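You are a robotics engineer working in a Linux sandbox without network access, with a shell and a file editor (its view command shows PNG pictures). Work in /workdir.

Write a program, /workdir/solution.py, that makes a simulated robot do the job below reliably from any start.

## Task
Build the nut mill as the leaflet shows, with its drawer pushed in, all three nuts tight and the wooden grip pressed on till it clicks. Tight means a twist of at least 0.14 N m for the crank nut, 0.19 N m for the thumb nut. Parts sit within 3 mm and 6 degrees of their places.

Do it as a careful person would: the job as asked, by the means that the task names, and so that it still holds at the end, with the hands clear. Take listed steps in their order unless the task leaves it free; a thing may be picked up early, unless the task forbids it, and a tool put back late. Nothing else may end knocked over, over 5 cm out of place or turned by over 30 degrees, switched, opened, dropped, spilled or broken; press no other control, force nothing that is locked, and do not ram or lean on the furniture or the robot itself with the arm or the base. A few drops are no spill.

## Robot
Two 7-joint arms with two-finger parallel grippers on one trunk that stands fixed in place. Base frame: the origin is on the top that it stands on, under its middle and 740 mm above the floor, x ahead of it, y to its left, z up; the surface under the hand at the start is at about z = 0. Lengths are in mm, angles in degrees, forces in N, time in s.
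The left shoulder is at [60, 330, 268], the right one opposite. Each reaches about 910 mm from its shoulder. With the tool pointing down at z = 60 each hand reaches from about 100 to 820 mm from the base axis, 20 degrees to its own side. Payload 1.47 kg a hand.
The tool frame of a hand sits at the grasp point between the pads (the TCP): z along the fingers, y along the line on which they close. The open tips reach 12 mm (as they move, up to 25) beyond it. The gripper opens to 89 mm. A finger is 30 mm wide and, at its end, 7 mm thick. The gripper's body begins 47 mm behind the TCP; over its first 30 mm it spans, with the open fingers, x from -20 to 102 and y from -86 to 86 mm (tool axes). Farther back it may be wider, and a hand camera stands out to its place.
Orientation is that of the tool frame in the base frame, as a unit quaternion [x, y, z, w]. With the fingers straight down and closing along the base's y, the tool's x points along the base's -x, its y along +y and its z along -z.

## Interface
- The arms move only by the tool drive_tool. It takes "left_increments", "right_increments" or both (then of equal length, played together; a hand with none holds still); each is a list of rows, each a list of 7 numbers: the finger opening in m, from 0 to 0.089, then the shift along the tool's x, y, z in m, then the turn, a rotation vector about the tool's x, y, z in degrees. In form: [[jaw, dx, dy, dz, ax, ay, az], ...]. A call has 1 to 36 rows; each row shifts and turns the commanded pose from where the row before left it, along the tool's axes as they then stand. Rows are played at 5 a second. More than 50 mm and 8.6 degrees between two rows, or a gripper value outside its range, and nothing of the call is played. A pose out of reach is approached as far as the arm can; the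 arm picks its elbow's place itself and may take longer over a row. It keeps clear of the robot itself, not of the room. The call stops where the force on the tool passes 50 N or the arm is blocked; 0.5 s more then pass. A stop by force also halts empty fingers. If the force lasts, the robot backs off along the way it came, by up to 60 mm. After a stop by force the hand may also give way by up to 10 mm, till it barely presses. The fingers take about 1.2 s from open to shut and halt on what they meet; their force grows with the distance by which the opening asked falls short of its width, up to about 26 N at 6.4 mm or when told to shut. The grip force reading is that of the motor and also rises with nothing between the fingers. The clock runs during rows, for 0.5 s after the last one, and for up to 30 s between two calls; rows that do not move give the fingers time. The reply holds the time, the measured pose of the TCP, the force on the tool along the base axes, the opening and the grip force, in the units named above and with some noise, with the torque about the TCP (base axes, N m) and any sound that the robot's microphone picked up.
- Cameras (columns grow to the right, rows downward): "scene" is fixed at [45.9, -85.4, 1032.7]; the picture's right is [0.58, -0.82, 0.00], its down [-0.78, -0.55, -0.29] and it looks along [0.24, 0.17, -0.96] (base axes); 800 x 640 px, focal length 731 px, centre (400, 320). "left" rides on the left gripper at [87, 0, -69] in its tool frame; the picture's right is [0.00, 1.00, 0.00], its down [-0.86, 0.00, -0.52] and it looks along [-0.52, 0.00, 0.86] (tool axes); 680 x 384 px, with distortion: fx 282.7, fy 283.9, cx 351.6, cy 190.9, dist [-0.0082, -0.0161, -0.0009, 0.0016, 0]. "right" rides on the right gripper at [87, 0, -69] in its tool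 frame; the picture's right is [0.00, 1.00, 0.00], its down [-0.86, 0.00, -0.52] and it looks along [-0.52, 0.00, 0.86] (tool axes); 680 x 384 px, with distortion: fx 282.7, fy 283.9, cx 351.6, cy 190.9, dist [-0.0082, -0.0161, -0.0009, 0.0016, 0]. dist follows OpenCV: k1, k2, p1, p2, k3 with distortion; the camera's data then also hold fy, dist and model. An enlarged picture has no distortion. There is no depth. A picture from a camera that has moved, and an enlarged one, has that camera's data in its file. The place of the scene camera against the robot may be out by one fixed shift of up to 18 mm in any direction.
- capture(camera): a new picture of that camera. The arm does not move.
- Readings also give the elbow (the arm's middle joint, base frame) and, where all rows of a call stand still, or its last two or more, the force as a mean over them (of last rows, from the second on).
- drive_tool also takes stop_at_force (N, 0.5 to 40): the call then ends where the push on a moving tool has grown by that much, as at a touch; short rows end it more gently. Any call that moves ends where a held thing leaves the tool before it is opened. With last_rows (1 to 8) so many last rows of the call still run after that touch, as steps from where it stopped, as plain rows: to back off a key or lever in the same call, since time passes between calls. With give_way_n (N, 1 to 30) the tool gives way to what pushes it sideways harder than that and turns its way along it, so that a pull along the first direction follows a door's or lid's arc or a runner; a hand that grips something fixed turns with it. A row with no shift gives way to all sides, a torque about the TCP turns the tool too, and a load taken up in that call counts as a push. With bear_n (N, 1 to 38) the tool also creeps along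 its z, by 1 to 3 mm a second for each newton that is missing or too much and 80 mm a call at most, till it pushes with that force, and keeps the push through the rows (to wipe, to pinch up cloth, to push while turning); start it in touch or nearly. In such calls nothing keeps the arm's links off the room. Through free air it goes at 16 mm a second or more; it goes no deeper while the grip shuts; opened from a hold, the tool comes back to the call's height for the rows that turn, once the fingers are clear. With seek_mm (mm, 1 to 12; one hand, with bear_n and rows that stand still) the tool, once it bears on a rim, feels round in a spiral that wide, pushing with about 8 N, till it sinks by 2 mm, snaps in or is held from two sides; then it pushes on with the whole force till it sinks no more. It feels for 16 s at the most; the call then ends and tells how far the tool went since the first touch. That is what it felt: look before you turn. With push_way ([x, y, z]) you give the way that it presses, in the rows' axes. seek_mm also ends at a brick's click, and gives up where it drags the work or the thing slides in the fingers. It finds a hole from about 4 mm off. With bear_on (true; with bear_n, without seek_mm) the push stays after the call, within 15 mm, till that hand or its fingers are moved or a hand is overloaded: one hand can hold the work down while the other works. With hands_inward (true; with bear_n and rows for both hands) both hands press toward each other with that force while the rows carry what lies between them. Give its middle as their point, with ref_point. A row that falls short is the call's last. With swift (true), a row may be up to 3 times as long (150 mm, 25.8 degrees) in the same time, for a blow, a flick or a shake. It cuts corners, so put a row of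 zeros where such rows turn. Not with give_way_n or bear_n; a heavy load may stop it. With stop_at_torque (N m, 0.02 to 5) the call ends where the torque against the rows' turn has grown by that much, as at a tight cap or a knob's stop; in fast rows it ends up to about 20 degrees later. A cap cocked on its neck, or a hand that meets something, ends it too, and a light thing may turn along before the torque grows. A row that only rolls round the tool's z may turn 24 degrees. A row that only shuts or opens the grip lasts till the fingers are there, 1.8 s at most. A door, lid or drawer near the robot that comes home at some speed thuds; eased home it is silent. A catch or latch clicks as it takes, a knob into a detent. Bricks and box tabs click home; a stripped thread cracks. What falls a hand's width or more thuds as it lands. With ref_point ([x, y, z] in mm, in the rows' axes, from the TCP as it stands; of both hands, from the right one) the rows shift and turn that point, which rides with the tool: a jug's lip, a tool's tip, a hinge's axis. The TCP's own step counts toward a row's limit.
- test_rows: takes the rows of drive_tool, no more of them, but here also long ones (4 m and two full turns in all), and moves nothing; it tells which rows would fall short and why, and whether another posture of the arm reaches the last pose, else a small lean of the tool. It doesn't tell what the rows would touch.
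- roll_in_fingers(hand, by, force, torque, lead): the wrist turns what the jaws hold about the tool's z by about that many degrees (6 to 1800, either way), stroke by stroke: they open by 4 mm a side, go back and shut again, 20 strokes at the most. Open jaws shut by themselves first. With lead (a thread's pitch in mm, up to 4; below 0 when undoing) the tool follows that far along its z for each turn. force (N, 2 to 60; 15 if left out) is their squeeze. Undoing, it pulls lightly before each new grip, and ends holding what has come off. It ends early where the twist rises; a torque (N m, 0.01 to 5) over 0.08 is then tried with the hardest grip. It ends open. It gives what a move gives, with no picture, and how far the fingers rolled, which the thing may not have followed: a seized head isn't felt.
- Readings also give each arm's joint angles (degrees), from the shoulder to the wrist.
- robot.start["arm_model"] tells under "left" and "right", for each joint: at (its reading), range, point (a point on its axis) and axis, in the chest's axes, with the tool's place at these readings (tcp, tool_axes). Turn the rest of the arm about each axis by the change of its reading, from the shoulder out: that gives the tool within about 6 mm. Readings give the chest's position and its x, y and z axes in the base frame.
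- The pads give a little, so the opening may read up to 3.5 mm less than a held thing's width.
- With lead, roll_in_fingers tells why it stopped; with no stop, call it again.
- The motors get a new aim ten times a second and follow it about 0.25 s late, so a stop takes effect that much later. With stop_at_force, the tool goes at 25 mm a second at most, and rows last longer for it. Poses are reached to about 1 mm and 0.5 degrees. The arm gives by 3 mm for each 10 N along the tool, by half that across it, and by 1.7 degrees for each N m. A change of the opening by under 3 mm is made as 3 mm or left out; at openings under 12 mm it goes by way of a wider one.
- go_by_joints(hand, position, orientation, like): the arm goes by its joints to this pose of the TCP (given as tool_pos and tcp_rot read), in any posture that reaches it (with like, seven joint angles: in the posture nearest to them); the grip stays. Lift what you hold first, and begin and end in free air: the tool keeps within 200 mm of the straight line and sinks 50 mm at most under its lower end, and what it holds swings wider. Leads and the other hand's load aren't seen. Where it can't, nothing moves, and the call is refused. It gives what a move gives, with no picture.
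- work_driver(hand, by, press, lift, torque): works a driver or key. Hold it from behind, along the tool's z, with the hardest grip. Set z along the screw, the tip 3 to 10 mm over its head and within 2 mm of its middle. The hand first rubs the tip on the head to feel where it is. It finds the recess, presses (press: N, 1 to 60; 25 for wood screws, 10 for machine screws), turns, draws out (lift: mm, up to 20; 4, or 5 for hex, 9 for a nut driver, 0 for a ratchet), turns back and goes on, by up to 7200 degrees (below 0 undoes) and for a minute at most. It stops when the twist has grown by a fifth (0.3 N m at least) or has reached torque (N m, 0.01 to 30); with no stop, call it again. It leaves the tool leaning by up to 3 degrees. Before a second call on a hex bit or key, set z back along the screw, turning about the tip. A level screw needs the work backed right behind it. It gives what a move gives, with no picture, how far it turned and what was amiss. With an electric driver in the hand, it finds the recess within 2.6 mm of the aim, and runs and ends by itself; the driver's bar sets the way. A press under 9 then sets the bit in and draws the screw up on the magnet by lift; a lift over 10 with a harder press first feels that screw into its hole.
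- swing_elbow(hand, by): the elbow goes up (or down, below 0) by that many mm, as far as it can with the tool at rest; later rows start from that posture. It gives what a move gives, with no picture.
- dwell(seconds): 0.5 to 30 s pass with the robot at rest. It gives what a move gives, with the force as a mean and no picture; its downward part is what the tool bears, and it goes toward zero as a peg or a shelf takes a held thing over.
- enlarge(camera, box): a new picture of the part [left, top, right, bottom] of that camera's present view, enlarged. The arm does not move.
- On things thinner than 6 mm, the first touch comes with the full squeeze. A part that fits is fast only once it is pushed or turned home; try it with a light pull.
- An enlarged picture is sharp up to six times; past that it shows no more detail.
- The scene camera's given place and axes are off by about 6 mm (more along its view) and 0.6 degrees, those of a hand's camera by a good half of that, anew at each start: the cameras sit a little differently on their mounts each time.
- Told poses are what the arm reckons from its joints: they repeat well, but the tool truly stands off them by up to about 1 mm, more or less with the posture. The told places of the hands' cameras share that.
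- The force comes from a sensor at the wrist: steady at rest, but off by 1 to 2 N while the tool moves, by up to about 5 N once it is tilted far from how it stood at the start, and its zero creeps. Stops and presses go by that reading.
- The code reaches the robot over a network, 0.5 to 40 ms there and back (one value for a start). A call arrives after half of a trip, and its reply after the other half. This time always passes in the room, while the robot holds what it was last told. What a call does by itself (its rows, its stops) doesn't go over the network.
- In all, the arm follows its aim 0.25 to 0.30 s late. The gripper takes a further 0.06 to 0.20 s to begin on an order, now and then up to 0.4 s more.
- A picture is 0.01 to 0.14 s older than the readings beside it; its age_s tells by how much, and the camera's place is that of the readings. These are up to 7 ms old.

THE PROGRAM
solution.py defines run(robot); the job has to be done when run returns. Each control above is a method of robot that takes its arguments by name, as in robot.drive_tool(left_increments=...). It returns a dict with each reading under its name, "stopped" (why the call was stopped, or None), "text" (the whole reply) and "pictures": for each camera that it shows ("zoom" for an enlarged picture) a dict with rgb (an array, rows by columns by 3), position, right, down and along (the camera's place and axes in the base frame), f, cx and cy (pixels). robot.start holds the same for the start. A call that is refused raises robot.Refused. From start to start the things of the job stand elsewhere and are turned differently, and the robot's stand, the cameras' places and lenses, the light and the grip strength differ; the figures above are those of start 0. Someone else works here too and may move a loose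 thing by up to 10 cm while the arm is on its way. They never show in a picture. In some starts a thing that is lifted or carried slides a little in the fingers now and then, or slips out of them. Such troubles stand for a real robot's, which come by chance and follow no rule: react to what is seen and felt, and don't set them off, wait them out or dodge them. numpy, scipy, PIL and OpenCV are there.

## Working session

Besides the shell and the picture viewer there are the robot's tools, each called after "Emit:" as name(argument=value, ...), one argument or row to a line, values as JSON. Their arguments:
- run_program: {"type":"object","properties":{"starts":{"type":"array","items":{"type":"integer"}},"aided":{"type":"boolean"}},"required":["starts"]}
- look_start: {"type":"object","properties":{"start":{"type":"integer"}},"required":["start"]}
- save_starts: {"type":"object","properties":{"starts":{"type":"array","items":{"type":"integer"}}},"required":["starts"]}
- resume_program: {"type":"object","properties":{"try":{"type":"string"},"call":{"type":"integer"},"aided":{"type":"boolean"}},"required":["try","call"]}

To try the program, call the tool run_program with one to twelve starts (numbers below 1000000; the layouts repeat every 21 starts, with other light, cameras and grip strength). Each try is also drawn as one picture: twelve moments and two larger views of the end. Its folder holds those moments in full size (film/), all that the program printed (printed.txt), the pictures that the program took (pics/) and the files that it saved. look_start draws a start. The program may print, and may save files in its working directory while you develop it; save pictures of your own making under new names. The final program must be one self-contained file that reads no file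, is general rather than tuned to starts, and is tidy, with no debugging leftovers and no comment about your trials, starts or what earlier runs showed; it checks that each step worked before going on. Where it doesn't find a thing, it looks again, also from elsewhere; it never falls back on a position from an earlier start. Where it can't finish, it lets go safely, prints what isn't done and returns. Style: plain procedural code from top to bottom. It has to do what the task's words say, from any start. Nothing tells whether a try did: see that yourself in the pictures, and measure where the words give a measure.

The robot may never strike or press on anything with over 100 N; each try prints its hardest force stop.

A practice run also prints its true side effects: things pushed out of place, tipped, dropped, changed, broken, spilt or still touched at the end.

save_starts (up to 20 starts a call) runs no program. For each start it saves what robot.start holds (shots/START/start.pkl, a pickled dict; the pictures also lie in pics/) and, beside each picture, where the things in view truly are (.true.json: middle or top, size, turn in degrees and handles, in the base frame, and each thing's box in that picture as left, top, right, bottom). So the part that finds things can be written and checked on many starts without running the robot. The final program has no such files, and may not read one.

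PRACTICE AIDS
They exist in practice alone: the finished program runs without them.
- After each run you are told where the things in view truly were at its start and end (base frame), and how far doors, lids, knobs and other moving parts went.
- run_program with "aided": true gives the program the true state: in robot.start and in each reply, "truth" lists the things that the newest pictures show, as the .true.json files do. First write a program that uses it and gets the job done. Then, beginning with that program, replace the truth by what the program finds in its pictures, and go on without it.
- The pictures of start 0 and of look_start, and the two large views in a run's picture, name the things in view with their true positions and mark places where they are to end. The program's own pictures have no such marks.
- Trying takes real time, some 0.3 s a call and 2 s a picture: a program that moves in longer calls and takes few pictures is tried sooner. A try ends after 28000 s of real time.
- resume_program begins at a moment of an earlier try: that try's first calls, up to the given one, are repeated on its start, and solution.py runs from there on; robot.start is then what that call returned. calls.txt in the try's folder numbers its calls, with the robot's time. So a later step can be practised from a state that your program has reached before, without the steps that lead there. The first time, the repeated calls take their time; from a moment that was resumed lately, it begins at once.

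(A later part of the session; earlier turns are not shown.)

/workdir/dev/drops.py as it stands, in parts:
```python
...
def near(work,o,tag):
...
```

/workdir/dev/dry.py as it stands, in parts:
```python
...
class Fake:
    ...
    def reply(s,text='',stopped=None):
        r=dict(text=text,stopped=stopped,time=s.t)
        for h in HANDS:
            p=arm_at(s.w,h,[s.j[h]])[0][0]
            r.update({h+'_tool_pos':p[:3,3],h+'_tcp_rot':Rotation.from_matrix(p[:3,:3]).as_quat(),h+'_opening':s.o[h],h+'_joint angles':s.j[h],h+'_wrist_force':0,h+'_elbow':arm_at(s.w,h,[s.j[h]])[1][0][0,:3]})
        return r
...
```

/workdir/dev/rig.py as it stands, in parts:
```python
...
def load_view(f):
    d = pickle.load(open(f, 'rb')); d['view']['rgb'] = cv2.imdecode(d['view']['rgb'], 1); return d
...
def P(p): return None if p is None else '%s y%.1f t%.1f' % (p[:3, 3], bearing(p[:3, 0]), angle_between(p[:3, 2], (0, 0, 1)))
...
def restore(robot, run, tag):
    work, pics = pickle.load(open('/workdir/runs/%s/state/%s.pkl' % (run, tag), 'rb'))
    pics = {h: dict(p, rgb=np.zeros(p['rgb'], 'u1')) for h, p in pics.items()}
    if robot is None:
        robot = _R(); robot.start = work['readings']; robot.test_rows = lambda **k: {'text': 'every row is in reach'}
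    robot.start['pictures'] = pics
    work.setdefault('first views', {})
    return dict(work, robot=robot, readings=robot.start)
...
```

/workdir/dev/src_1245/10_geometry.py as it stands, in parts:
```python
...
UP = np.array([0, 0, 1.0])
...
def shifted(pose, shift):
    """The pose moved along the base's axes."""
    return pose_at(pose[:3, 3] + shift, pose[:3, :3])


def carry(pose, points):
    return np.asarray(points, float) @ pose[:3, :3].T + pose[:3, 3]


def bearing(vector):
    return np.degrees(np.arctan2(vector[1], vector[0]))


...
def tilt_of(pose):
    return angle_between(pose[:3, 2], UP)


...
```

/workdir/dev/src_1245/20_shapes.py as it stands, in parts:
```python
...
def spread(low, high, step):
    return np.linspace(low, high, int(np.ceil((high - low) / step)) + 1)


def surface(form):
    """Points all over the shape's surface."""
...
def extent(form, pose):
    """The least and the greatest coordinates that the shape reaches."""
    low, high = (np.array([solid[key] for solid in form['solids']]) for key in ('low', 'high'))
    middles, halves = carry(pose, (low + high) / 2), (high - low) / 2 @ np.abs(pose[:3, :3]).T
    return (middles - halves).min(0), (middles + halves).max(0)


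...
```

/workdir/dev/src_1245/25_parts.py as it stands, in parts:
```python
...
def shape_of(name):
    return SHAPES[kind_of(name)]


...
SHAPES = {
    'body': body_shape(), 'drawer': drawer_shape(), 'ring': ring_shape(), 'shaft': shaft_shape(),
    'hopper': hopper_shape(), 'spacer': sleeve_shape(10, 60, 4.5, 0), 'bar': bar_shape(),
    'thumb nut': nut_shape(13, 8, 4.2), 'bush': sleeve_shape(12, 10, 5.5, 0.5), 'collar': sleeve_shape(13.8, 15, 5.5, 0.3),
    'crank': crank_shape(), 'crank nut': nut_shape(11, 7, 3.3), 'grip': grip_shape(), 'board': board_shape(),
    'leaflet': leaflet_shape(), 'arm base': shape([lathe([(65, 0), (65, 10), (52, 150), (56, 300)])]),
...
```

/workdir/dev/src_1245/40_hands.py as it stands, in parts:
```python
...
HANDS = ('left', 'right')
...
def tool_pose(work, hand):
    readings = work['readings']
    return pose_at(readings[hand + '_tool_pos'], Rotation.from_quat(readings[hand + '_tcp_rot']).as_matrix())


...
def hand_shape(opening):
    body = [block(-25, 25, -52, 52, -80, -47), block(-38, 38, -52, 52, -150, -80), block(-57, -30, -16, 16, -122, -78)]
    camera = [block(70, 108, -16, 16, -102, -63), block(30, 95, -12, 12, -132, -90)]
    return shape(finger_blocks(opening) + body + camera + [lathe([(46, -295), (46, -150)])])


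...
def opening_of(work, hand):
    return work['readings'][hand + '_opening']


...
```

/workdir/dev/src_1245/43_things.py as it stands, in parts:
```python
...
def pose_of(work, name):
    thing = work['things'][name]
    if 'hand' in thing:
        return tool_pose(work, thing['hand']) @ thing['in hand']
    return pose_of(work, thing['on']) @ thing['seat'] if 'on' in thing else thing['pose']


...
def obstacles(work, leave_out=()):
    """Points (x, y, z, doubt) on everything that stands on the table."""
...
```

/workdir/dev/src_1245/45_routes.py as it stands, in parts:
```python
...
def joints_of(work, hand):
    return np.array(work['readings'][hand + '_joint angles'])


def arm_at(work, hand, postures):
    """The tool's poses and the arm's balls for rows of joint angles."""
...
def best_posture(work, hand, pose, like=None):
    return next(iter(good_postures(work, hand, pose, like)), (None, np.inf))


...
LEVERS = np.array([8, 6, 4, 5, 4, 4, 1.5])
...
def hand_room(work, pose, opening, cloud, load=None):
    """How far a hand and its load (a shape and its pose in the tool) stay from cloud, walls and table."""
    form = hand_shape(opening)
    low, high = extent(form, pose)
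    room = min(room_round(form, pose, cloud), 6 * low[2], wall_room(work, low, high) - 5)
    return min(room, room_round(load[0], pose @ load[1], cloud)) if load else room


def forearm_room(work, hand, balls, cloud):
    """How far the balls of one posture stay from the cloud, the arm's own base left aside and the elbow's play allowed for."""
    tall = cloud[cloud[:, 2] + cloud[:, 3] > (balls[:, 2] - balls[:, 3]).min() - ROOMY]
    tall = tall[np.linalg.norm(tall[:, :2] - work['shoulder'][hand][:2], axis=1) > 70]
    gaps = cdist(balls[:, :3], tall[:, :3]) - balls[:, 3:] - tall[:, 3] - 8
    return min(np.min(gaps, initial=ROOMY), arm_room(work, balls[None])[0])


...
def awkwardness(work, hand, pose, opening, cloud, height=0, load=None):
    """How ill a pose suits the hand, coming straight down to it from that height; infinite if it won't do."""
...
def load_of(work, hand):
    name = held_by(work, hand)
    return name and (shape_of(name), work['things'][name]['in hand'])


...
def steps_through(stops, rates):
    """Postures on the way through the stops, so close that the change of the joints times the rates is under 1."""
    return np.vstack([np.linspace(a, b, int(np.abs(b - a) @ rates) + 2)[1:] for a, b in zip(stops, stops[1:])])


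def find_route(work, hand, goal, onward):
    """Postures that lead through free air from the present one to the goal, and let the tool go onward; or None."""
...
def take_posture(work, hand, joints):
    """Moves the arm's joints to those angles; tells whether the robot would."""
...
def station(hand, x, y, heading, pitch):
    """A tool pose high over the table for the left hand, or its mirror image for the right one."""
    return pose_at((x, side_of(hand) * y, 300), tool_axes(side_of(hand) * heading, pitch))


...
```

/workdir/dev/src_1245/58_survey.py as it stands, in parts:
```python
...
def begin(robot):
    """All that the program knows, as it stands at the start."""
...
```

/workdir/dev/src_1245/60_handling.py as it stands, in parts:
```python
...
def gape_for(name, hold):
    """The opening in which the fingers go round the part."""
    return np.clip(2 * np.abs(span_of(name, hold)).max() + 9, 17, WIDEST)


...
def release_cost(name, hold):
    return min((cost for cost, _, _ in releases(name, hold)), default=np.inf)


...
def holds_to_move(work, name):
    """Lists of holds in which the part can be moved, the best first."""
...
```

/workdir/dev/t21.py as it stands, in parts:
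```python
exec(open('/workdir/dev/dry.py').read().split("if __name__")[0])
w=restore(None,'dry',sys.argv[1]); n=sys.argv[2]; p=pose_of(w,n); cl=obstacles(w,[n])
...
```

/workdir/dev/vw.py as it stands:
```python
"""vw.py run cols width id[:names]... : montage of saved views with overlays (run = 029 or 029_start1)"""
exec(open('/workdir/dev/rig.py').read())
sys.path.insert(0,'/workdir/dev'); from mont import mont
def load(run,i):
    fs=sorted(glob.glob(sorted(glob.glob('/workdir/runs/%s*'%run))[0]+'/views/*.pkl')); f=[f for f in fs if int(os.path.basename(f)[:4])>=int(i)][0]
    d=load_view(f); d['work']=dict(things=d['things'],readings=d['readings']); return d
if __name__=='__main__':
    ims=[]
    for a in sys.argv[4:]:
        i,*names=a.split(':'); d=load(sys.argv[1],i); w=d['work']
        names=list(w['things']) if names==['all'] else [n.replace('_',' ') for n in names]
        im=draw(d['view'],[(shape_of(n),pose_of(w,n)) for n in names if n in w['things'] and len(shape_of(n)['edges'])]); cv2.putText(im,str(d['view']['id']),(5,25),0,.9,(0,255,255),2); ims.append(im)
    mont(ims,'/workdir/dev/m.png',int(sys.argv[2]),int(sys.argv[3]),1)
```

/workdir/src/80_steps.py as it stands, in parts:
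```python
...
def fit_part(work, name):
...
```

```bash
cd /workdir; grep -n "STEP\|MISHAP" runs/045_start106/log.txt | cut -c1-100 | head -60; awk '/STEP thumb nut 2/{f=1} f' runs/045_start106/log.txt | cut -c1-150 | head -90
```

```text
1:STEP survey 0 MB 90
27:STEP fit_drawer 89 MB 286
54:STEP ring 184 MB 286
64:STEP shaft 213 MB 286
74:STEP hopper 241 MB 286
76:MISHAP the hopper is not where it was
78:STEP make_safe 249 MB 286
79:STEP survey 250 MB 286
98:STEP hopper 328 MB 324
110:STEP spacer 1 367 MB 324
120:STEP spacer 2 404 MB 324
130:STEP bar 441 MB 324
140:STEP thumb nut 1 470 MB 324
167:STEP thumb nut 2 572 MB 324
170:MISHAP no hand can take the thumb nut 2
172:STEP make_safe 583 MB 324
173:STEP survey 584 MB 324
186:STEP thumb nut 2 654 MB 324
188:MISHAP no hand can take the thumb nut 2
190:STEP make_safe 660 MB 324
191:STEP survey 661 MB 324
204:STEP thumb nut 2 730 MB 325
230:STEP bush 817 MB 325
240:STEP collar 848 MB 325
250:STEP crank 879 MB 325
267:STEP crank nut 946 MB 325
295:STEP grip 1055 MB 325
309:MISHAP the grip is not to be seen
311:STEP make_safe 1098 MB 325
312:STEP survey 1098 MB 325
322:STEP grip 1176 MB 325
334:STEP press_grip 1213 MB 325
343:STEP point_crank 1244 MB 325
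353:STEP make_safe 1274 MB 325
354:STEP park 1274 MB 325
356:STEP park 1275 MB 325
STEP thumb nut 2 572 MB 324
   measure thumb nut 2 [514.2  63.3  -0. ] y-0.0 t0.0 moved [-0.1 -0.7 -0. ] 0.0 score ['0.73']
   measure thumb nut 2 [513.3  64.1  -0. ] y-0.0 t0.0 moved [-0.9  0.8 -0. ] 0.0 score ['0.69']
MISHAP no hand can take the thumb nut 2
CHECKPOINT mishap583 call 583
STEP make_safe 583 MB 324
STEP survey 584 MB 324
   no route left [320. 560. 300.] y40.0 t180.0
   no route left [401.3 571.2 300. ] y43.1 t151.2
   no route left [371.4 533.6 300. ] y41.5 t180.0
   no route left [320. 560. 300.] y40.0 t180.0
   still there body 0.39 0.38918850688418316
   still there board 0.46 0.24574676069241577
   still there thumb nut 2 0.51 1.394119157997162
   still there bush 0.45 0.3988071039743508
   still there collar 0.47 0.5047942981469445
   still there crank 0.50 1.032321105321083
   still there crank nut 0.38 0.4621537778011284
   still there grip 0.44 0.4444635657311215
STEP thumb nut 2 654 MB 324
   measure thumb nut 2 [513.8  63.6  -0. ] y-0.0 t0.0 moved [-0.9 -0.4 -0. ] 0.0 score ['0.72']
MISHAP no hand can take the thumb nut 2
CHECKPOINT mishap660 call 660
STEP make_safe 660 MB 324
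STEP survey 661 MB 324
   no route left [320. 560. 300.] y40.0 t180.0
   no route left [383.9 589.  300. ] y36.1 t155.6
   no route left [366.4 538.9 300. ] y34.1 t173.6
   no route left [320. 560. 300.] y40.0 t180.0
   still there body 0.41 0.21020239453226566
   still there board 0.53 0.08044684371680137
   still there thumb nut 2 0.53 0.7168431522673685
   still there bush 0.43 0.5548094909017632
   still there collar 0.61 0.007226730589393403
   still there crank 0.51 1.2363022052848092
   still there crank nut 0.38 0.9220656862524975
   still there grip 0.58 0.13731774335150146
STEP thumb nut 2 730 MB 325
   measure thumb nut 2 [514.2  63.5  -0. ] y-0.0 t0.0 moved [ 0.1 -0.7  0. ] 0.0 score ['0.74']
#744 gripped thumb nut 2 t1024 [514.6  63.6  29.1] h-150 F [-0.7, -0.5, -0.2] op 25.2 cpu393
   held thumb nut 2 [ 0.2 -0.4  0. ] 0.69
   peek [  0.3   0.  -41. ]
   aim post [400.3  11.5   0. ] y-89.7 t0.0 moved [-0.   0.5  0. ] 0.0 0.97
   slid? thumb nut 2 [-0.2 -0.   0.1] [-0.  -0.2  0. ] ['1.59', '1.60', '1.60', '1.59', '1.59'] 
#759 down thumb nut 2 short -2.7 t1040 [400.2  11.1 170.5] h31 F [0.1, -2.2, -2.0] op 25.2 cpu395
#760 rolled [ 35.2   3.    8.  123.3  -0.6  53.6 -76. ] t1048 [400.5  11.4 171. ] h-120 F [-1.0, -0.7, 0.5] op 38.5 cpu395
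#762 rolled [ 31.9   3.2  11.4 123.2  -0.7  53.6 -75.4] t1060 [400.2  10.9 170. ] h-119 F [-0.6, -0.3, 0.1] op 38.5 cpu395
#764 rolled [ 29.3   3.2  13.9 123.3  -1.1  53.5 -75.6] t1073 [400.4  11.6 169.6] h-119 F [-0.9, -0.8, 0.0] op 38.5 cpu395
#770 rolled [ 27.2   3.3  16.2 123.3  -1.3  53.5 -75.1] t1090 [400.1  11.  169.5] h-119 F [-0.7, -0.5, 0.3] op 38.5 cpu395
#775 rolled [ 25.7   3.3  17.8 123.4  -1.6  53.5 -75.1] t1106 [400.2  11.3 169.4] h-119 F [-1.0, -0.5, 0.5] op 38.5 cpu395
#777 rolled [ 24.3   3.5  19.  123.2  -1.1  53.4 -75.5] t1118 [400.8  11.1 169.4] h-119 F [-1.0, -0.5, 0.5] op 38.5 cpu395
#779 rolled [ 23.3   3.5  20.1 123.3  -1.3  53.5 -75.2] t1132 [400.3  11.  168.6] h-119 F [-1.1, -0.9, 0.0] op 38.5 cpu395
#781 rolled [ 22.5   3.2  20.6 123.7  -0.9  53.1 -75.7] t1144 [400.5  11.9 169.2] h-119 F [-0.3, -0.4, 0.4] op 38.5 cpu395
#787 rolled [ 22.    3.3  21.4 123.6  -1.5  53.1 -75.4] t1161 [400.1  11.2 168.9] h-120 F [-1.0, -1.1, 0.4] op 38.5 cpu395
#792 rolled [ 21.2   3.4  22.1 123.3  -1.3  53.6 -75.5] t1177 [400.2  12.  169.1] h-120 F [-0.7, -0.6, 0.4] op 38.5 cpu395
#798 rolled [ 20.7   3.5  22.6 123.3  -1.5  53.5 -75.5] t1194 [400.5  11.7 168.9] h-120 F [-0.6, -0.6, 0.5] op 38.5 cpu395
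#804 rolled [ 20.5   3.4  23.  123.5  -1.8  53.2 -75. ] t1211 [400.3  11.3 168.6] h-119 F [-0.8, -0.7, 0.5] op 38.5 cpu395
#806 rolled [ 20.3   3.5  23.2 123.5  -2.   53.2 -74.7] t1224 [400.4  11.7 168.1] h-119 F [-0.6, -0.8, 0.3] op 38.5 cpu395
#811 rolled [ 20.2   3.6  23.1 123.7  -1.6  52.9 -75.1] t1239 [400.4  11.6 167. ] h-119 F [-0.9, -0.7, 1.0] op 38.5 cpu395
   #814 roll_in_fingers: stopped: the twist at the wrist rose to the torque asked for
#814 rolled [ 21.2   3.5  22.2 123.6  -1.5  53.  -40. ] t1268 [400.1  11.6 167. ] h-84 F [-0.7, -0.7, 0.8] op 38.7 cpu395
   seated thumb nut 2 [ 0.4  0.1 -1.2] tilt 0.0 0.68 1.00
CHECKPOINT step9 call 817
STEP bush 817 MB 325
   measure bush [280.4 175.2   0. ] y-35.0 t0.0 moved [0.1 0.2 0. ] 0.0 score ['0.69']
#830 gripped bush t1284 [280.6 175.3  26.7] h-65 F [-0.5, -1.1, 1.1] op 23.9 cpu396
   held bush [ 0.3 -0.3  0.1] 0.56
   peek [ 0.3 29.5 -6. ]
   aim tip [400.8  68.9  57. ] y-104.7 t0.0 moved [ 0.8 -0.6 -0. ] -0.0 0.57
   slid? bush [ 0.  0. -0.] [-0. -0.  0.] ['1.27', '1.01', '1.01', '0.89', '0.70'] 
#845 down bush short 0.2 t1299 [400.4  68.8 160.9] h-90 F [-1.5, -0.1, 4.6] op 23.9 cpu398
   seated bush [0.  0.  0.4] tilt 0.0 0.66 1.00
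CHECKPOINT step10 call 848
STEP collar 848 MB 325
   measure collar [254.4 -39.    0. ] y-65.0 t0.0 moved [ 1.1 -0.1  0. ] 0.0 score ['0.66']
#861 gripped collar t1316 [254.6 -38.8  28.3] h-50 F [-0.2, -1.1, 0.7] op 28.1 cpu399
   held collar [-0.  -0.3 -0. ] 0.72
   peek [-0.2 31.3 -6.7]
   aim tip [400.6  69.   57. ] y-104.7 t0.0 moved [-0.2  0.1 -0. ] -0.0 0.54
   slid? collar [-0. -0. -0.] [-0.  0. -0.] ['1.54', '1.53', '1.53', '1.31', '1.31'] 
#876 down collar short 0.2 t1332 [400.3  68.8 172.3] h-45 F [0.1, -1.2, 2.0] op 28.1 cpu400
   seated collar [-0.1  0.   0.1] tilt 0.0 0.67 1.00
CHECKPOINT step11 call 879
STEP crank 879 MB 325
   no route left [320. 560. 300.] y40.0 t180.0
   measure crank [ 533.7 -237.7    3.2] y24.2 t5.3 moved [-1.9  0.5  0.8] 0.2 score ['0.74']
#893 gripped crank t1358 [ 603.5 -204.4   44.9] h-67 F [0.6, -0.2, -0.2] op 8.1 cpu406
   held crank [-0.1  0.   0. ] 0.55
   slid? crank [-0.4  0.6  0.4] [-0.2  2.1  0.1] ['1.08', '1.02', '1.02', '1.13', '1.13'] 
   slid? crank [0. 0. 0.] [ 0.2 -0.4  0.1] ['1.24', '1.11', '1.11', '1.35', '1.35'] 
```

```bash
cd /workdir; cat > dev/t33.py <<'E'
exec(open('/workdir/dev/rig.py').read())
LOG=sys.stdout
run,tag,name=sys.argv[1:4]
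w=restore(None,run,tag)
print({n:(P(pose_of(w,n)),t['doubt']) for n,t in w['things'].items() if n in ('leaflet','body',name) or 'leaflet' in n})
pose=pose_of(w,name); cloud=obstacles(w,[name]); top=extent(shape_of(name),pose)[1][2]
cl=w['clutter']; near=cl[np.linalg.norm(cl[:,:2]-pose[:2,3],axis=1)<130]; print('clutter near',len(near), near[:: len(near)//10+1])
for hand in HANDS:
  for holds in holds_to_move(w,name):
    res=[]
    for hold in holds:
        g=gape_for(name,hold); h=top+25-extent(hand_shape(g),pose@hold)[0][2]
        r=min(hand_room(w,shifted(pose@hold,z*UP),g,cloud) for z in spread(0,h,18))
        if r>-3:
            a=awkwardness(w,hand,pose@hold,g,cloud,h); res.append((round(r,1),round(a,1),round(bearing((pose@hold)[:3,0])),round(180-tilt_of(pose@hold)),'rel%.0f'%release_cost(name,hold)))
    print(hand,len(holds),sorted(res,reverse=True)[:14])
E
python dev/t33.py 045_start106 mishap583 'thumb nut 2'; python dev/t33.py 045_start106 step9 'bush' | head -1; sed -n 1,27p runs/045_start106/log.txt | cut -c1-140;  sed -n 295,334p runs/045_start106/log.txt | cut -c1-150
```

```text
{'body': ('[399.9  69.5   0. ] y-89.7 t0.0', 0), 'leaflet 1': ('[647.9  57.4   0. ] y0.1 t0.0', 3), 'leaflet 2': ('[ 647.7 -683.8   -0. ] y0.0 t0.0', 3), 'thumb nut 2': ('[513.3  64.1  -0. ] y-0.0 t0.0', 0)}
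clutter near 0 []
left 0 []
left 192 [(np.float64(0.9), inf, -135, 0, 'rel0'), (np.float64(0.5), inf, -150, 0, 'rel0'), (np.float64(0.3), inf, 135, 0, 'rel0'), (np.float64(-0.2), inf, -150, 15, 'rel0'), (np.float64(-2.0), inf, 150, 15, 'rel0'), (np.float64(-2.3), inf, 135, 15, 'rel0'), (np.float64(-2.6), inf, 60, 0, 'rel0'), (np.float64(-2.6), inf, -120, 0, 'rel0')]
left 432 [(np.float64(0.9), inf, -135, 0, 'rel0'), (np.float64(0.5), inf, -150, 0, 'rel0'), (np.float64(0.3), inf, 135, 0, 'rel0'), (np.float64(-0.8), inf, -150, 15, 'rel0'), (np.float64(-2.0), inf, 150, 15, 'rel0'), (np.float64(-2.4), inf, 135, 15, 'rel0')]
right 0 []
right 192 [(np.float64(0.9), inf, -135, 0, 'rel0'), (np.float64(0.5), inf, -150, 0, 'rel0'), (np.float64(0.3), inf, 135, 0, 'rel0'), (np.float64(-0.2), inf, -150, 15, 'rel0'), (np.float64(-2.0), inf, 150, 15, 'rel0'), (np.float64(-2.3), inf, 135, 15, 'rel0'), (np.float64(-2.6), inf, 60, 0, 'rel0'), (np.float64(-2.6), inf, -120, 0, 'rel0')]
right 432 [(np.float64(0.9), inf, -135, 0, 'rel0'), (np.float64(0.5), inf, -150, 0, 'rel0'), (np.float64(0.3), inf, 135, 0, 'rel0'), (np.float64(-0.8), inf, -150, 15, 'rel0'), (np.float64(-2.0), inf, 150, 15, 'rel0'), (np.float64(-2.4), inf, 135, 15, 'rel0')]
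{'body': ('[400.   69.5   0. ] y-89.7 t0.0', 0), 'leaflet 1': ('[647.9  57.4   0. ] y0.1 t0.0', 3), 'leaflet 2': ('[ 647.7 -683.8   -0. ] y0.0 t0.0', 3), 'bush': ('[280.3 175.    0. ] y-35.0 t0.0', 1)}
STEP survey 0 MB 90
   no route left [400. 560. 300.] y25.0 t150.0
   no route left [340. 520. 300.] y25.0 t180.0
   no route left [320. 560. 300.] y40.0 t180.0
   found body [402.3  66.4  -0. ] y90.2 t0.0 0.24
   found board [ 373.4 -134.8    0. ] y-93.9 t0.0 0.16
   leaflet [649.5  59.7  -0. ] y0.3 t0.0 0.15558284294386446 98.0
   leaflet [ 649. -686.   -0.] y0.2 t0.0 0.29071207950000183 49.0
   leaflet [647.9  57.4   0. ] y0.1 t0.0 0.3476738496264265 106.0
   leaflet [ 647.7 -683.8   -0. ] y0.0 t0.0 0.4475311943147127 48.0
   front 1 4.3550763
   lens [  -0.9  -37.4 -102.8] [  -4.8  -38.1 -104.6] body [400.1  69.1  -0. ] y-89.7 t0.0 table [  -35. -1000.   745.   515.]
   still there bar 0.61 0.47791572400190685
   still there shaft 0.37 0.6581331895749287
   found collar [296.5  43.6   0. ] y-0.0 t0.0 0.69
   found thumb nut 1 [  67.7 -141.     0. ] y-0.0 t0.0 0.53
   found spacer 1 [478.1 357.7  -0. ] y-0.0 t0.0 0.51
   found crank [ 535.4 -238.5    2.3] y24.2 t4.0 0.46
   found bush [279.9  97.2  -0. ] y0.0 t0.0 0.46
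   found spacer 2 [475.5 -85.5   0. ] y0.0 t0.0 0.46
   found grip [181.  -56.9   9.5] y-70.0 t82.0 0.42
   found drawer [138.7  15.6   0. ] y-121.3 t0.0 0.39
   found ring [382.6 413.6   0. ] y-0.0 t0.0 0.39
   found thumb nut 2 [514.2  63.8  -0. ] y-0.0 t0.0 0.35
   found hopper [459.3 240.1   0. ] y-0.0 t0.0 0.35
   found crank nut [ 415.4 -257.2   -0. ] y-0.0 t0.0 0.34
STEP fit_drawer 89 MB 286
STEP grip 1055 MB 325
   crank [398.8  66.4 156.6] y-110.9 t0.2 0.50
   measure grip [180.8 -57.1   9.5] y-68.8 t82.0 moved [ 0.7 -0.1 -0. ] -0.3 score ['0.74']
#1066 gripped grip t1721 [191.8 -85.8  29.7] h-69 F [-0.7, -0.9, 1.1] op 25.5 cpu421
   held grip [-0.1 -0.1 -0. ] 0.55
   peek [39.9  0.2 -5.9]
   aim pin [400.4  65.2 158. ] y-110.9 t0.0 moved [ 1.7 -1.2  0. ] 0.0 0.25
   slid? grip [-0.5 -0.1  0.8] [ 0.  -0.   0.1] ['1.37', '1.44', '1.44', '0.96', '0.96'] 
#1088 down grip short -1.3 t1748 [360.6   2.9 201.8] h-37 F [-1.0, -0.3, 0.9] op 25.5 cpu423
   #1089 drive_tool: heard: thud
   seated grip [ 1.2  1.6 11. ] tilt 0.0 0.09 0.51
   seated grip [1.2 1.6 0.8] tilt 0.0 0.05 0.00
   seated grip [-1.3  0.7  4.5] tilt 0.0 0.02 1.00
   seated grip [ 1.3 -1.5 -3.1] tilt 0.0 0.10 0.05
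MISHAP the grip is not to be seen
CHECKPOINT mishap1098 call 1098
STEP make_safe 1098 MB 325
STEP survey 1098 MB 325
   no route left [320. 560. 300.] y40.0 t180.0
   no route left [399.3 581.1 300. ] y23.8 t155.7
   no route left [355.4 552.5 300. ] y9.5 t179.2
   no route left [320. 560. 300.] y40.0 t180.0
   still there body 0.32 0.49450521778482365
   still there board 0.39 0.3337781951633069
   offers grip [('0.43', '[381.  -13.9  10.1] y-58.9 t69.1'), ('0.43', '[381.1 -14.   10.2] y-58.7 t69.0'), ('0.20', '[380.7 -12.9   9.5] y-60.9 t82.0
   no route left [320. 560. 300.] y40.0 t180.0
   examined grip [381.  -13.9  10.1] y-58.9 t69.1 3 [('0.39', '[380.1 -13.4   8.6] y-84.2 t67.6')]
STEP grip 1176 MB 325
   crank [397.   66.2 158.1] y-152.9 t5.7 0.26
   measure grip [380.3 -13.5   8.6] y-82.6 t67.6 moved [ 0.2 -0.1  0. ] 1.6 score ['0.85']
#1191 gripped grip t1861 [398. -39.  41.] h-56 F [-1.2, -0.9, 1.0] op 25.5 cpu452
   held grip [ 0.  -0.4 -0. ] 0.92
   peek [-23.7  -0.5 -68.3]
   aim pin [398.8  65.4 158. ] y-152.9 t0.0 moved [ 1.8 -0.7 -0. ] 0.0 0.87
   slid? grip [ 0.  -0.   0.1] [-0. -0. -0.] ['1.38', '1.19', '1.19', '1.20', '1.20'] 
#1207 down grip short -2.2 t1878 [313.6  26.7 208.9] h7 F [-0.5, -0.3, 1.3] op 25.5 cpu454
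   seated grip [-0.1  0.9 13.4] tilt 0.0 0.20 1.00
   seated grip [-1.3 -1.8 -3.4] tilt 0.0 0.44 1.00
CHECKPOINT step14 call 1213
STEP press_grip 1213 MB 325
```

View /workdir/runs/045_start106/film.png

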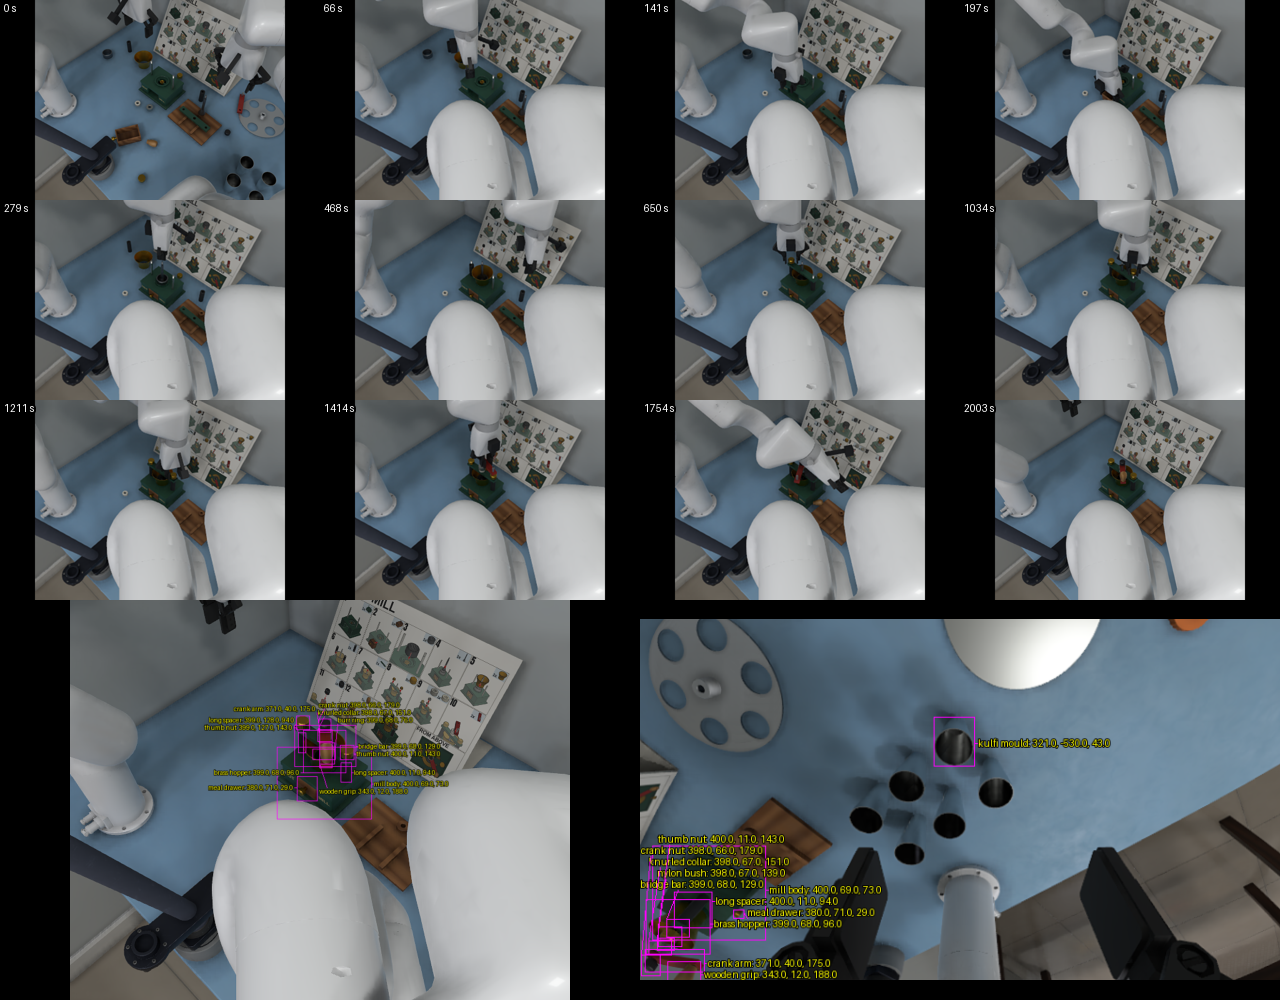

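```bash
cd /workdir; ls runs/045_start106/views | awk '$1>"1054" && $1<"1100"' | tr '\n' ' '; python dev/vw.py 045_start106 2 760 1056:crank 1070:crank:grip 1080:crank:grip 1091:crank; python dev/t33.py 045_start106 step1 'thumb nut 2' | head -4; grep -h "aim pin" runs/04[45]_start*/log.txt | awk '{print $NF}' | sort | tr '\n' ' '; echo; grep -h "aim tip" runs/04[45]_start*/log.txt | awk '{print $NF}' | sort | head -8| tr '\n' ' '; echo; grep -h "aim post" runs/04[45]_start*/log.txt | awk '{print $NF}' | sort | head -8| tr '\n' ' '; echo; grep -h "aim ring" runs/04[45]_start*/log.txt | awk '{print $NF}' | sort | head -8| tr '\n' ' '
```

```text
1057.pkl 1061.pkl 1067.pkl 1074.pkl 1082.pkl 1091.pkl 1094.pkl 1096.pkl 1098.pkl {'body': ('[400.   69.5   0. ] y-89.7 t0.0', 0), 'leaflet 1': ('[647.9  57.4   0. ] y0.1 t0.0', 3), 'leaflet 2': ('[ 647.7 -683.8   -0. ] y0.0 t0.0', 3), 'thumb nut 2': ('[514.2  63.8  -0. ] y-0.0 t0.0', 2)}
clutter near 0 []
left 0 []
left 192 [(np.float64(17.5), np.float64(2.2), 180, 0, 'rel0'), (np.float64(15.7), np.float64(3.0), 165, 0, 'rel0'), (np.float64(12.3), np.float64(2.0), -165, 0, 'rel0'), (np.float64(11.4), np.float64(1.7), -150, 0, 'rel0'), (np.float64(10.8), np.float64(4.3), 150, 0, 'rel0'), (np.float64(2.3), np.float64(6.1), -180, 15, 'rel0'), (np.float64(1.3), np.float64(9.7), -135, 0, 'rel0'), (np.float64(1.1), np.float64(13.4), 135, 0, 'rel0'), (np.float64(0.4), inf, -30, 15, 'rel0'), (np.float64(0.3), inf, 0, 30, 'rel1'), (np.float64(-0.8), inf, 15, 30, 'rel1'), (np.float64(-0.9), inf, -15, 30, 'rel1'), (np.float64(-0.9), inf, -150, 15, 'rel0'), (np.float64(-1.5), inf, 30, 15, 'rel0')]
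0.25 0.50 0.62 0.67 0.70 0.72 0.73 0.73 0.74 0.76 0.76 0.77 0.77 0.78 0.81 0.82 0.82 0.87 0.87 0.92 0.95 
0.39 0.39 0.43 0.50 0.50 0.51 0.52 0.52 
0.61 0.61 0.61 0.62 0.62 0.65 0.65 0.66 
0.50 0.50 0.56 0.60 0.65 0.67 0.67 0.67 
```

View /workdir/dev/m.png

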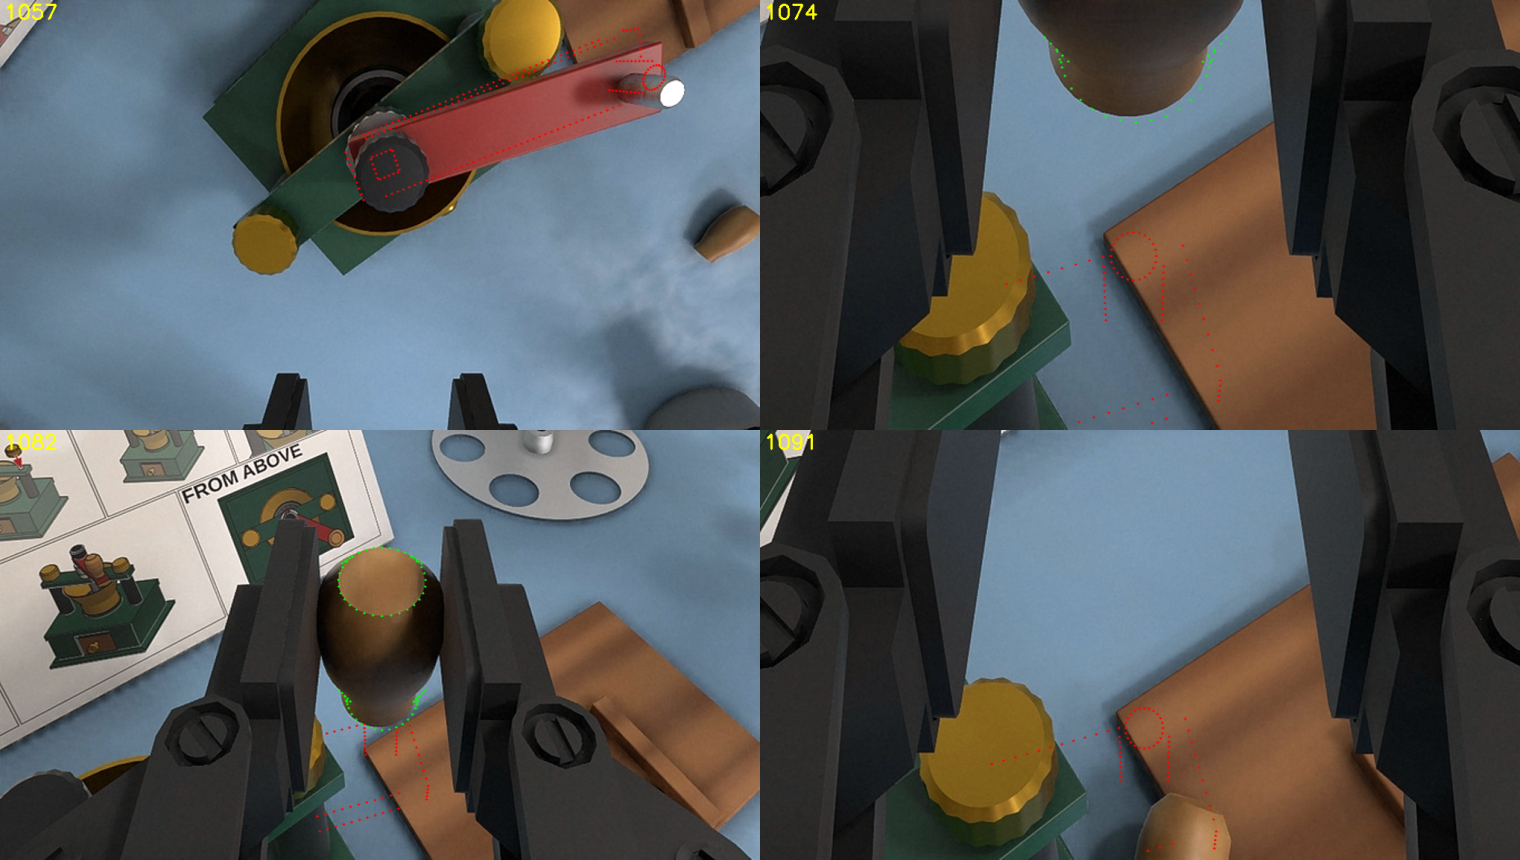

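```bash
cd /workdir; awk '$1+0>=1055 && $1+0<=1075' runs/045_start106/calls.txt | cut -c1-330; cat src/40_hands.py; sed -n 128,134p src/25_parts.py; grep -n -A14 "^def hand_shape\|^def finger_blocks" src/*.py | cut -c1-200
```

```text
1055 1708.2 s go_by_joints
1056 1709.2 s go_by_joints
1057 1709.2 s enlarge
1058 1712.5 s go_by_joints
1059 1713.8 s go_by_joints
1060 1713.8 s test_rows
1061 1713.9 s enlarge
1062 1715.0 s drive_tool
1063 1716.0 s drive_tool
1064 1718.1 s drive_tool
1065 1719.0 s drive_tool
1066 1720.6 s drive_tool
1067 1720.6 s enlarge
1068 1722.0 s drive_tool
1069 1724.5 s go_by_joints
1070 1726.1 s go_by_joints
1071 1727.8 s go_by_joints
1072 1731.5 s go_by_joints
1073 1731.5 s test_rows
1074 1731.6 s enlarge
1075 1733.8 s go_by_joints
# ---------------------------------------------------------------------------------------------
# The hands
# ---------------------------------------------------------------------------------------------

HANDS = ('left', 'right')
WIDEST = 89


def call(work, control, **arguments):
    """Works one of the robot's controls and notes what it reads, hears and loses on the way."""
    reply = getattr(work['robot'], control)(**arguments)
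    if 'left_tool_pos' in reply:
        work['readings'] = reply
    work['heard'] += ' '.join(line for line in reply['text'].splitlines() if line.startswith('heard'))
    for hand in HANDS:
        name = held_by(work, hand)
        if name and ('left the tool' in (reply.get('stopped') or '') or opening_of(work, hand) < 4):
            del work['things'][name]
            raise RuntimeError(f'the {name} has slipped out of the {hand} hand')
    return reply


def tool_pose(work, hand):
    readings = work['readings']
    return pose_at(readings[hand + '_tool_pos'], Rotation.from_quat(readings[hand + '_tcp_rot']).as_matrix())


def tool_axes(heading, pitch=0):
    """Fingers down, with the camera toward the heading; the pitch leans the wrist away from it."""
    return spin((0, 0, heading)) @ np.diag([1, -1, -1]) @ spin((0, pitch, 0))


def finger_reach(opening):
    """How far the finger tips stand beyond the grasp point."""
    return np.interp(opening, (0, 30, 45, 60, 76, 89), (25, 24.7, 23.6, 21.5, 17.5, 12))


def finger_blocks(opening):
    tip, pad, bulge = finger_reach(opening), opening / 2, 57 + opening / 3
    solids = []
    for half, thick, z0, z1 in ((15.5, 7.5, tip - 10, tip), (16, 12, tip - 41, tip - 10),
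                                (14, 30, tip - 56, tip - 41), (14, bulge - pad, -90, tip - 56)):
        solids += [block(-half, half, pad, pad + thick, z0, z1), block(-half, half, -pad - thick, -pad, z0, z1)]
    return solids


def hand_shape(opening):
    body = [block(-25, 25, -52, 52, -80, -47), block(-38, 38, -52, 52, -150, -80), block(-57, -30, -16, 16, -122, -78)]
    camera = [block(70, 108, -16, 16, -102, -63), block(30, 95, -12, 12, -132, -90)]
    return shape(finger_blocks(opening) + body + camera + [lathe([(46, -295), (46, -150)])])


def between(start, end, step, turn=8):
    """Poses along the straight way to the end, at most step and turn apart."""
    shift, twist = end[:3, 3] - start[:3, 3], spin_of(start[:3, :3].T @ end[:3, :3])
    count = int(max(np.linalg.norm(shift) / step, np.linalg.norm(twist) / turn)) + 1
    return [pose_at(start[:3, 3] + shift * t, start[:3, :3] @ spin(twist * t)) for t in np.arange(1, count + 1) / count]


def rows_through(work, hand, poses):
    rows, at = [], tool_pose(work, hand)
    for pose in poses:
        change, at = inverse(at) @ pose, pose
        rows.append([work['jaw'][hand] / 1000, *(change[:3, 3] / 1000).tolist(), *spin_of(change[:3, :3]).tolist()])
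    return rows


def drive(work, hand, poses, **options):
    """Takes the tool through the poses, as far as the arm stays off the walls; tells why it stopped early, if it did."""
    gaps = wall_gaps(work, hand, joints_of(work, hand), poses)
    count = np.cumprod(gaps[1:] > min(6, gaps[0] - 2)).sum()
    rows = rows_through(work, hand, poses[:count])
    for first in range(0, count, 36):
        reply = call(work, 'drive_tool', **{hand + '_increments': rows[first:first + 36]}, **options)
        if reply['stopped']:
            return reply['stopped']
    if count < len(poses): log('   WALL guard', gaps)
    return None if count == len(poses) else 'a wall is in the way'


def go_straight(work, hand, pose, step=20, **options):
    return drive(work, hand, between(tool_pose(work, hand), pose, step) + [pose], **options)


def settle(work, hand, pose, within=0.25):
    """Corrects what the arm has fallen short of the pose in free air."""
    for _ in range(5):
        miss = inverse(tool_pose(work, hand)) @ pose
        if np.linalg.norm(miss[:3, 3]) < within and np.linalg.norm(spin_of(miss[:3, :3])) < 1.5 * within:
            break
        go_straight(work, hand, pose)


def set_jaw(work, hand, opening):
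    work['jaw'][hand] = float(np.clip(opening, 0, WIDEST))
    drive(work, hand, [tool_pose(work, hand)] * 2)


def opening_of(work, hand):
    return work['readings'][hand + '_opening']


def push_to(work, hand, pose, force):
    """Goes straight to the pose, or till it feels that force; gives how far short it ends."""
    way = pose[:3, 3] - tool_pose(work, hand)[:3, 3]
    go_straight(work, hand, pose, 4.5 if force < 20 else 2.5, stop_at_force=force)
    return (pose[:3, 3] - tool_pose(work, hand)[:3, 3]) @ way / max(np.linalg.norm(way), 0.1)


def rise(work, hand, height):
    go_straight(work, hand, shifted(tool_pose(work, hand), height * UP), 12)
    'crank': crank_shape(), 'crank nut': nut_shape(11, 7, 3.3), 'grip': grip_shape(), 'board': board_shape(),
    'leaflet': leaflet_shape(), 'arm base': shape([lathe([(65, 0), (65, 10), (52, 150), (56, 300)])]),
    'tip': tip_shape(),
    'post': shape([lathe([(4, 134), (4, 144.6), (3, 145.8)])], [rim(3, 145.8)]),
    'pin': shape([lathe([(4, 22), (4, 31), (3, 32)], x=CRANK_THROW)], [rim(3, 32, CRANK_THROW)]),
    'mast': shape([lathe([(53, 0), (53, 90)]), lathe([(34, 90), (34, 700)], x=-12)]),
}
src/40_hands.py:38:def finger_blocks(opening):
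src/40_hands.py-39-    tip, pad, bulge = finger_reach(opening), opening / 2, 57 + opening / 3
src/40_hands.py-40-    solids = []
src/40_hands.py-41-    for half, thick, z0, z1 in ((15.5, 7.5, tip - 10, tip), (16, 12, tip - 41, tip - 10),
src/40_hands.py-42-                                (14, 30, tip - 56, tip - 41), (14, bulge - pad, -90, tip - 56)):
src/40_hands.py-43-        solids += [block(-half, half, pad, pad + thick, z0, z1), block(-half, half, -pad - thick, -pad, z0, z1)]
src/40_hands.py-44-    return solids
src/40_hands.py-45-
src/40_hands.py-46-
src/40_hands.py:47:def hand_shape(opening):
src/40_hands.py-48-    body = [block(-25, 25, -52, 52, -80, -47), block(-38, 38, -52, 52, -150, -80), block(-57, -30, -16, 16, -122, -78)]
src/40_hands.py-49-    camera = [block(70, 108, -16, 16, -102, -63), block(30, 95, -12, 12, -132, -90)]
src/40_hands.py-50-    return shape(finger_blocks(opening) + body + camera + [lathe([(46, -295), (46, -150)])])
src/40_hands.py-51-
src/40_hands.py-52-
src/40_hands.py-53-def between(start, end, step, turn=8):
src/40_hands.py-54-    """Poses along the straight way to the end, at most step and turn apart."""
src/40_hands.py-55-    shift, twist = end[:3, 3] - start[:3, 3], spin_of(start[:3, :3].T @ end[:3, :3])
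src/40_hands.py-56-    count = int(max(np.linalg.norm(shift) / step, np.linalg.norm(twist) / turn)) + 1
src/40_hands.py-57-    return [pose_at(start[:3, 3] + shift * t, start[:3, :3] @ spin(twist * t)) for t in np.arange(1, count + 1) / count]
src/40_hands.py-58-
src/40_hands.py-59-
src/40_hands.py-60-def rows_through(work, hand, poses):
src/40_hands.py-61-    rows, at = [], tool_pose(work, hand)
```

```bash
cd /workdir; cat > dev/t34.py <<'E'
import sys; sys.argv=['x']; __name__='y'
exec(open('/workdir/dev/dry.py').read())
run='045_start106'
work=restore(None,run,'step13'); work['robot']=Fake(work); work['readings']=work['robot'].reply()
d=load_view('/workdir/runs/%s/views/1061.pkl'%run); work['things']=d['things']
for i in (1057,1061,1067,1074):
    r=load_view('/workdir/runs/%s/views/%d.pkl'%(run,i))['readings']; print(i,P(tool_pose(dict(readings=r),'left')),P(tool_pose(dict(readings=r),'right')))
crank=pose_of(work,'crank'); print(P(crank)); cl=carry(crank,surface(SHAPES['crank'])); cl=np.c_[cl,np.zeros(len(cl))]
_tr=take_route
def take_route(work,hand,route):
    for leg in zip(route,route[1:]):
        poses,balls=arm_at(work,hand,steps_through(leg,LEVERS/10))
        hr=[hand_room(work,p,opening_of(work,hand),cl,load_of(work,hand)) for p in poses]; fr=[forearm_room(work,hand,b,cl) for b in balls]
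        print(hand,'leg to',P(poses[-1]),leg[1],'n',len(steps_through(leg,LEVERS/650)),'hand %.1f at %s fore %.1f'%(min(hr),P(poses[np.argmin(hr)]),min(fr)))
    return _tr(work,hand,route)
work['heard']=''
fit_part(work,'grip')
E
python dev/t34.py
```

```text
1057 [359.4 100.1 257. ] y-37.3 t179.9 [ 320.  -559.4  300.1] y-39.8 t179.9
1061 [191.5 -85.8  77.8] y-68.6 t179.8 [ 319.8 -560.2  299.9] y-39.8 t179.9
1067 [191.8 -85.8  29.7] y-69.2 t179.8 [ 319.8 -560.1  299.9] y-39.8 t179.9
1074 [358.2   4.3 275.5] y-38.4 t97.9 [ 319.8 -560.1  299.9] y-39.8 t179.9
[398.8  66.4 158. ] y-110.9 t0.0
left leg to [359.3  97.  258. ] y-37.9 t180.0 [ 19.7 -19.3  16.1 130.6   5.7  68.1  -5. ] n 1 hand 25.0 at [396.   69.9 246.1] y-49.1 t179.4 fore 25.0
left leg to [191.3 -85.6 258. ] y-68.6 t180.0 [ 33.3  -9.4  36.8 120.1   6.1  67.6  -1.1] n 1 hand 25.0 at [356.3  90.4 258.1] y-38.8 t179.9 fore 21.2
left leg to [191.3 -85.6  77.3] y-68.6 t180.0 [ 44.7   8.9  27.6 135.1  -6.8  37.2   8.9] n 1 hand 25.0 at [192.3 -86.2 254.6] y-68.5 t180.0 fore 22.2
left leg to [191.3 -85.6 275.2] y-68.6 t180.0 [ 34.6  -9.9  35.3 117.8   6.   70.4  -1.1] n 1 hand 25.0 at [192.6 -86.4  68.2] y-68.5 t179.9 fore 21.1
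left leg to [359.    4.5 275.2] y-35.9 t98.0 [ 95.4   3.  -31.8 167.5  28.6 -72.5  -3.4] n 3 hand 25.0 at [192.1 -87.6 274. ] y-68.5 t179.5 fore 21.8
left leg to [359.    4.5 235.2] y-35.9 t98.0 [ 67.3  14.8  -5.3 166.1  26.  -82.2   1.6] n 1 hand 12.0 at [359.    4.5 235.2] y-35.9 t98.0 fore 25.0
```

```bash
cd /workdir; cat > dev/t34.py <<'E'
import sys; sys.argv=['x']; __name__='y'
exec(open('/workdir/dev/dry.py').read())
run='045_start106'
work=restore(None,run,'step13'); work['robot']=Fake(work); work['readings']=work['robot'].reply()
r=load_view('/workdir/runs/%s/views/1067.pkl'%run)['readings']; p=shifted(tool_pose(dict(readings=r),'left'),35*UP)
work['robot'].j['left']=best_posture(work,'left',p)[0]; work['robot'].o['left']=25.5; work['jaw']['left']=0; work['readings']=work['robot'].reply()
d=load_view('/workdir/runs/%s/views/1074.pkl'%run); work['things']=d['things']; goal=tool_pose(d,'left')
route=find_route(work,'left',goal,[shifted(goal,-40*UP),shifted(goal,-72*UP)])
out=[route[0]]
for leg in zip(route,route[1:]):
    for j in steps_through(leg,LEVERS/650): out.append(j); print(j,P(arm_at(work,'left',[j])[0][0]))
pickle.dump(out,open('/workdir/dev/route106.pkl','wb'))
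E
python dev/t34.py
cat > solution.py <<'E'
exec(open('/workdir/dev/rig.py').read())
def run(robot):
    work=begin(robot); route=pickle.load(open('/workdir/dev/route106.pkl','rb'))
    take_posture(work,'right',best_posture(work,'right',station('right',320,560,40,0))[0])
    for rep in range(2):
        take_posture(work,'left',route[1])
        for j in route[2:]:
            t=work['readings']['time']; ok=take_posture(work,'left',j)
            print(ok,'%.1f'%(work['readings']['time']-t),j,joints_of(work,'left'))
        for j in route[-2:1:-1]: take_posture(work,'left',j)
E
```

```text
[ 71.3  -7.9   1.1 117.7  -0.   70.2   3.2] [191.8 -85.8 275.5] y-69.2 t179.8
[ 79.4  -4.3  -9.8 134.3   9.7  22.5   0.9] [ 237.9 -162.7  218.5] y-58.3 t152.1
[ 87.5  -0.6 -20.7 150.9  19.4 -25.1  -1.4] [ 319.  -128.2  216.4] y-39.4 t126.2
[ 95.6   3.1 -31.7 167.5  29.1 -72.7  -3.7] [358.2   4.3 275.5] y-38.4 t97.9
```

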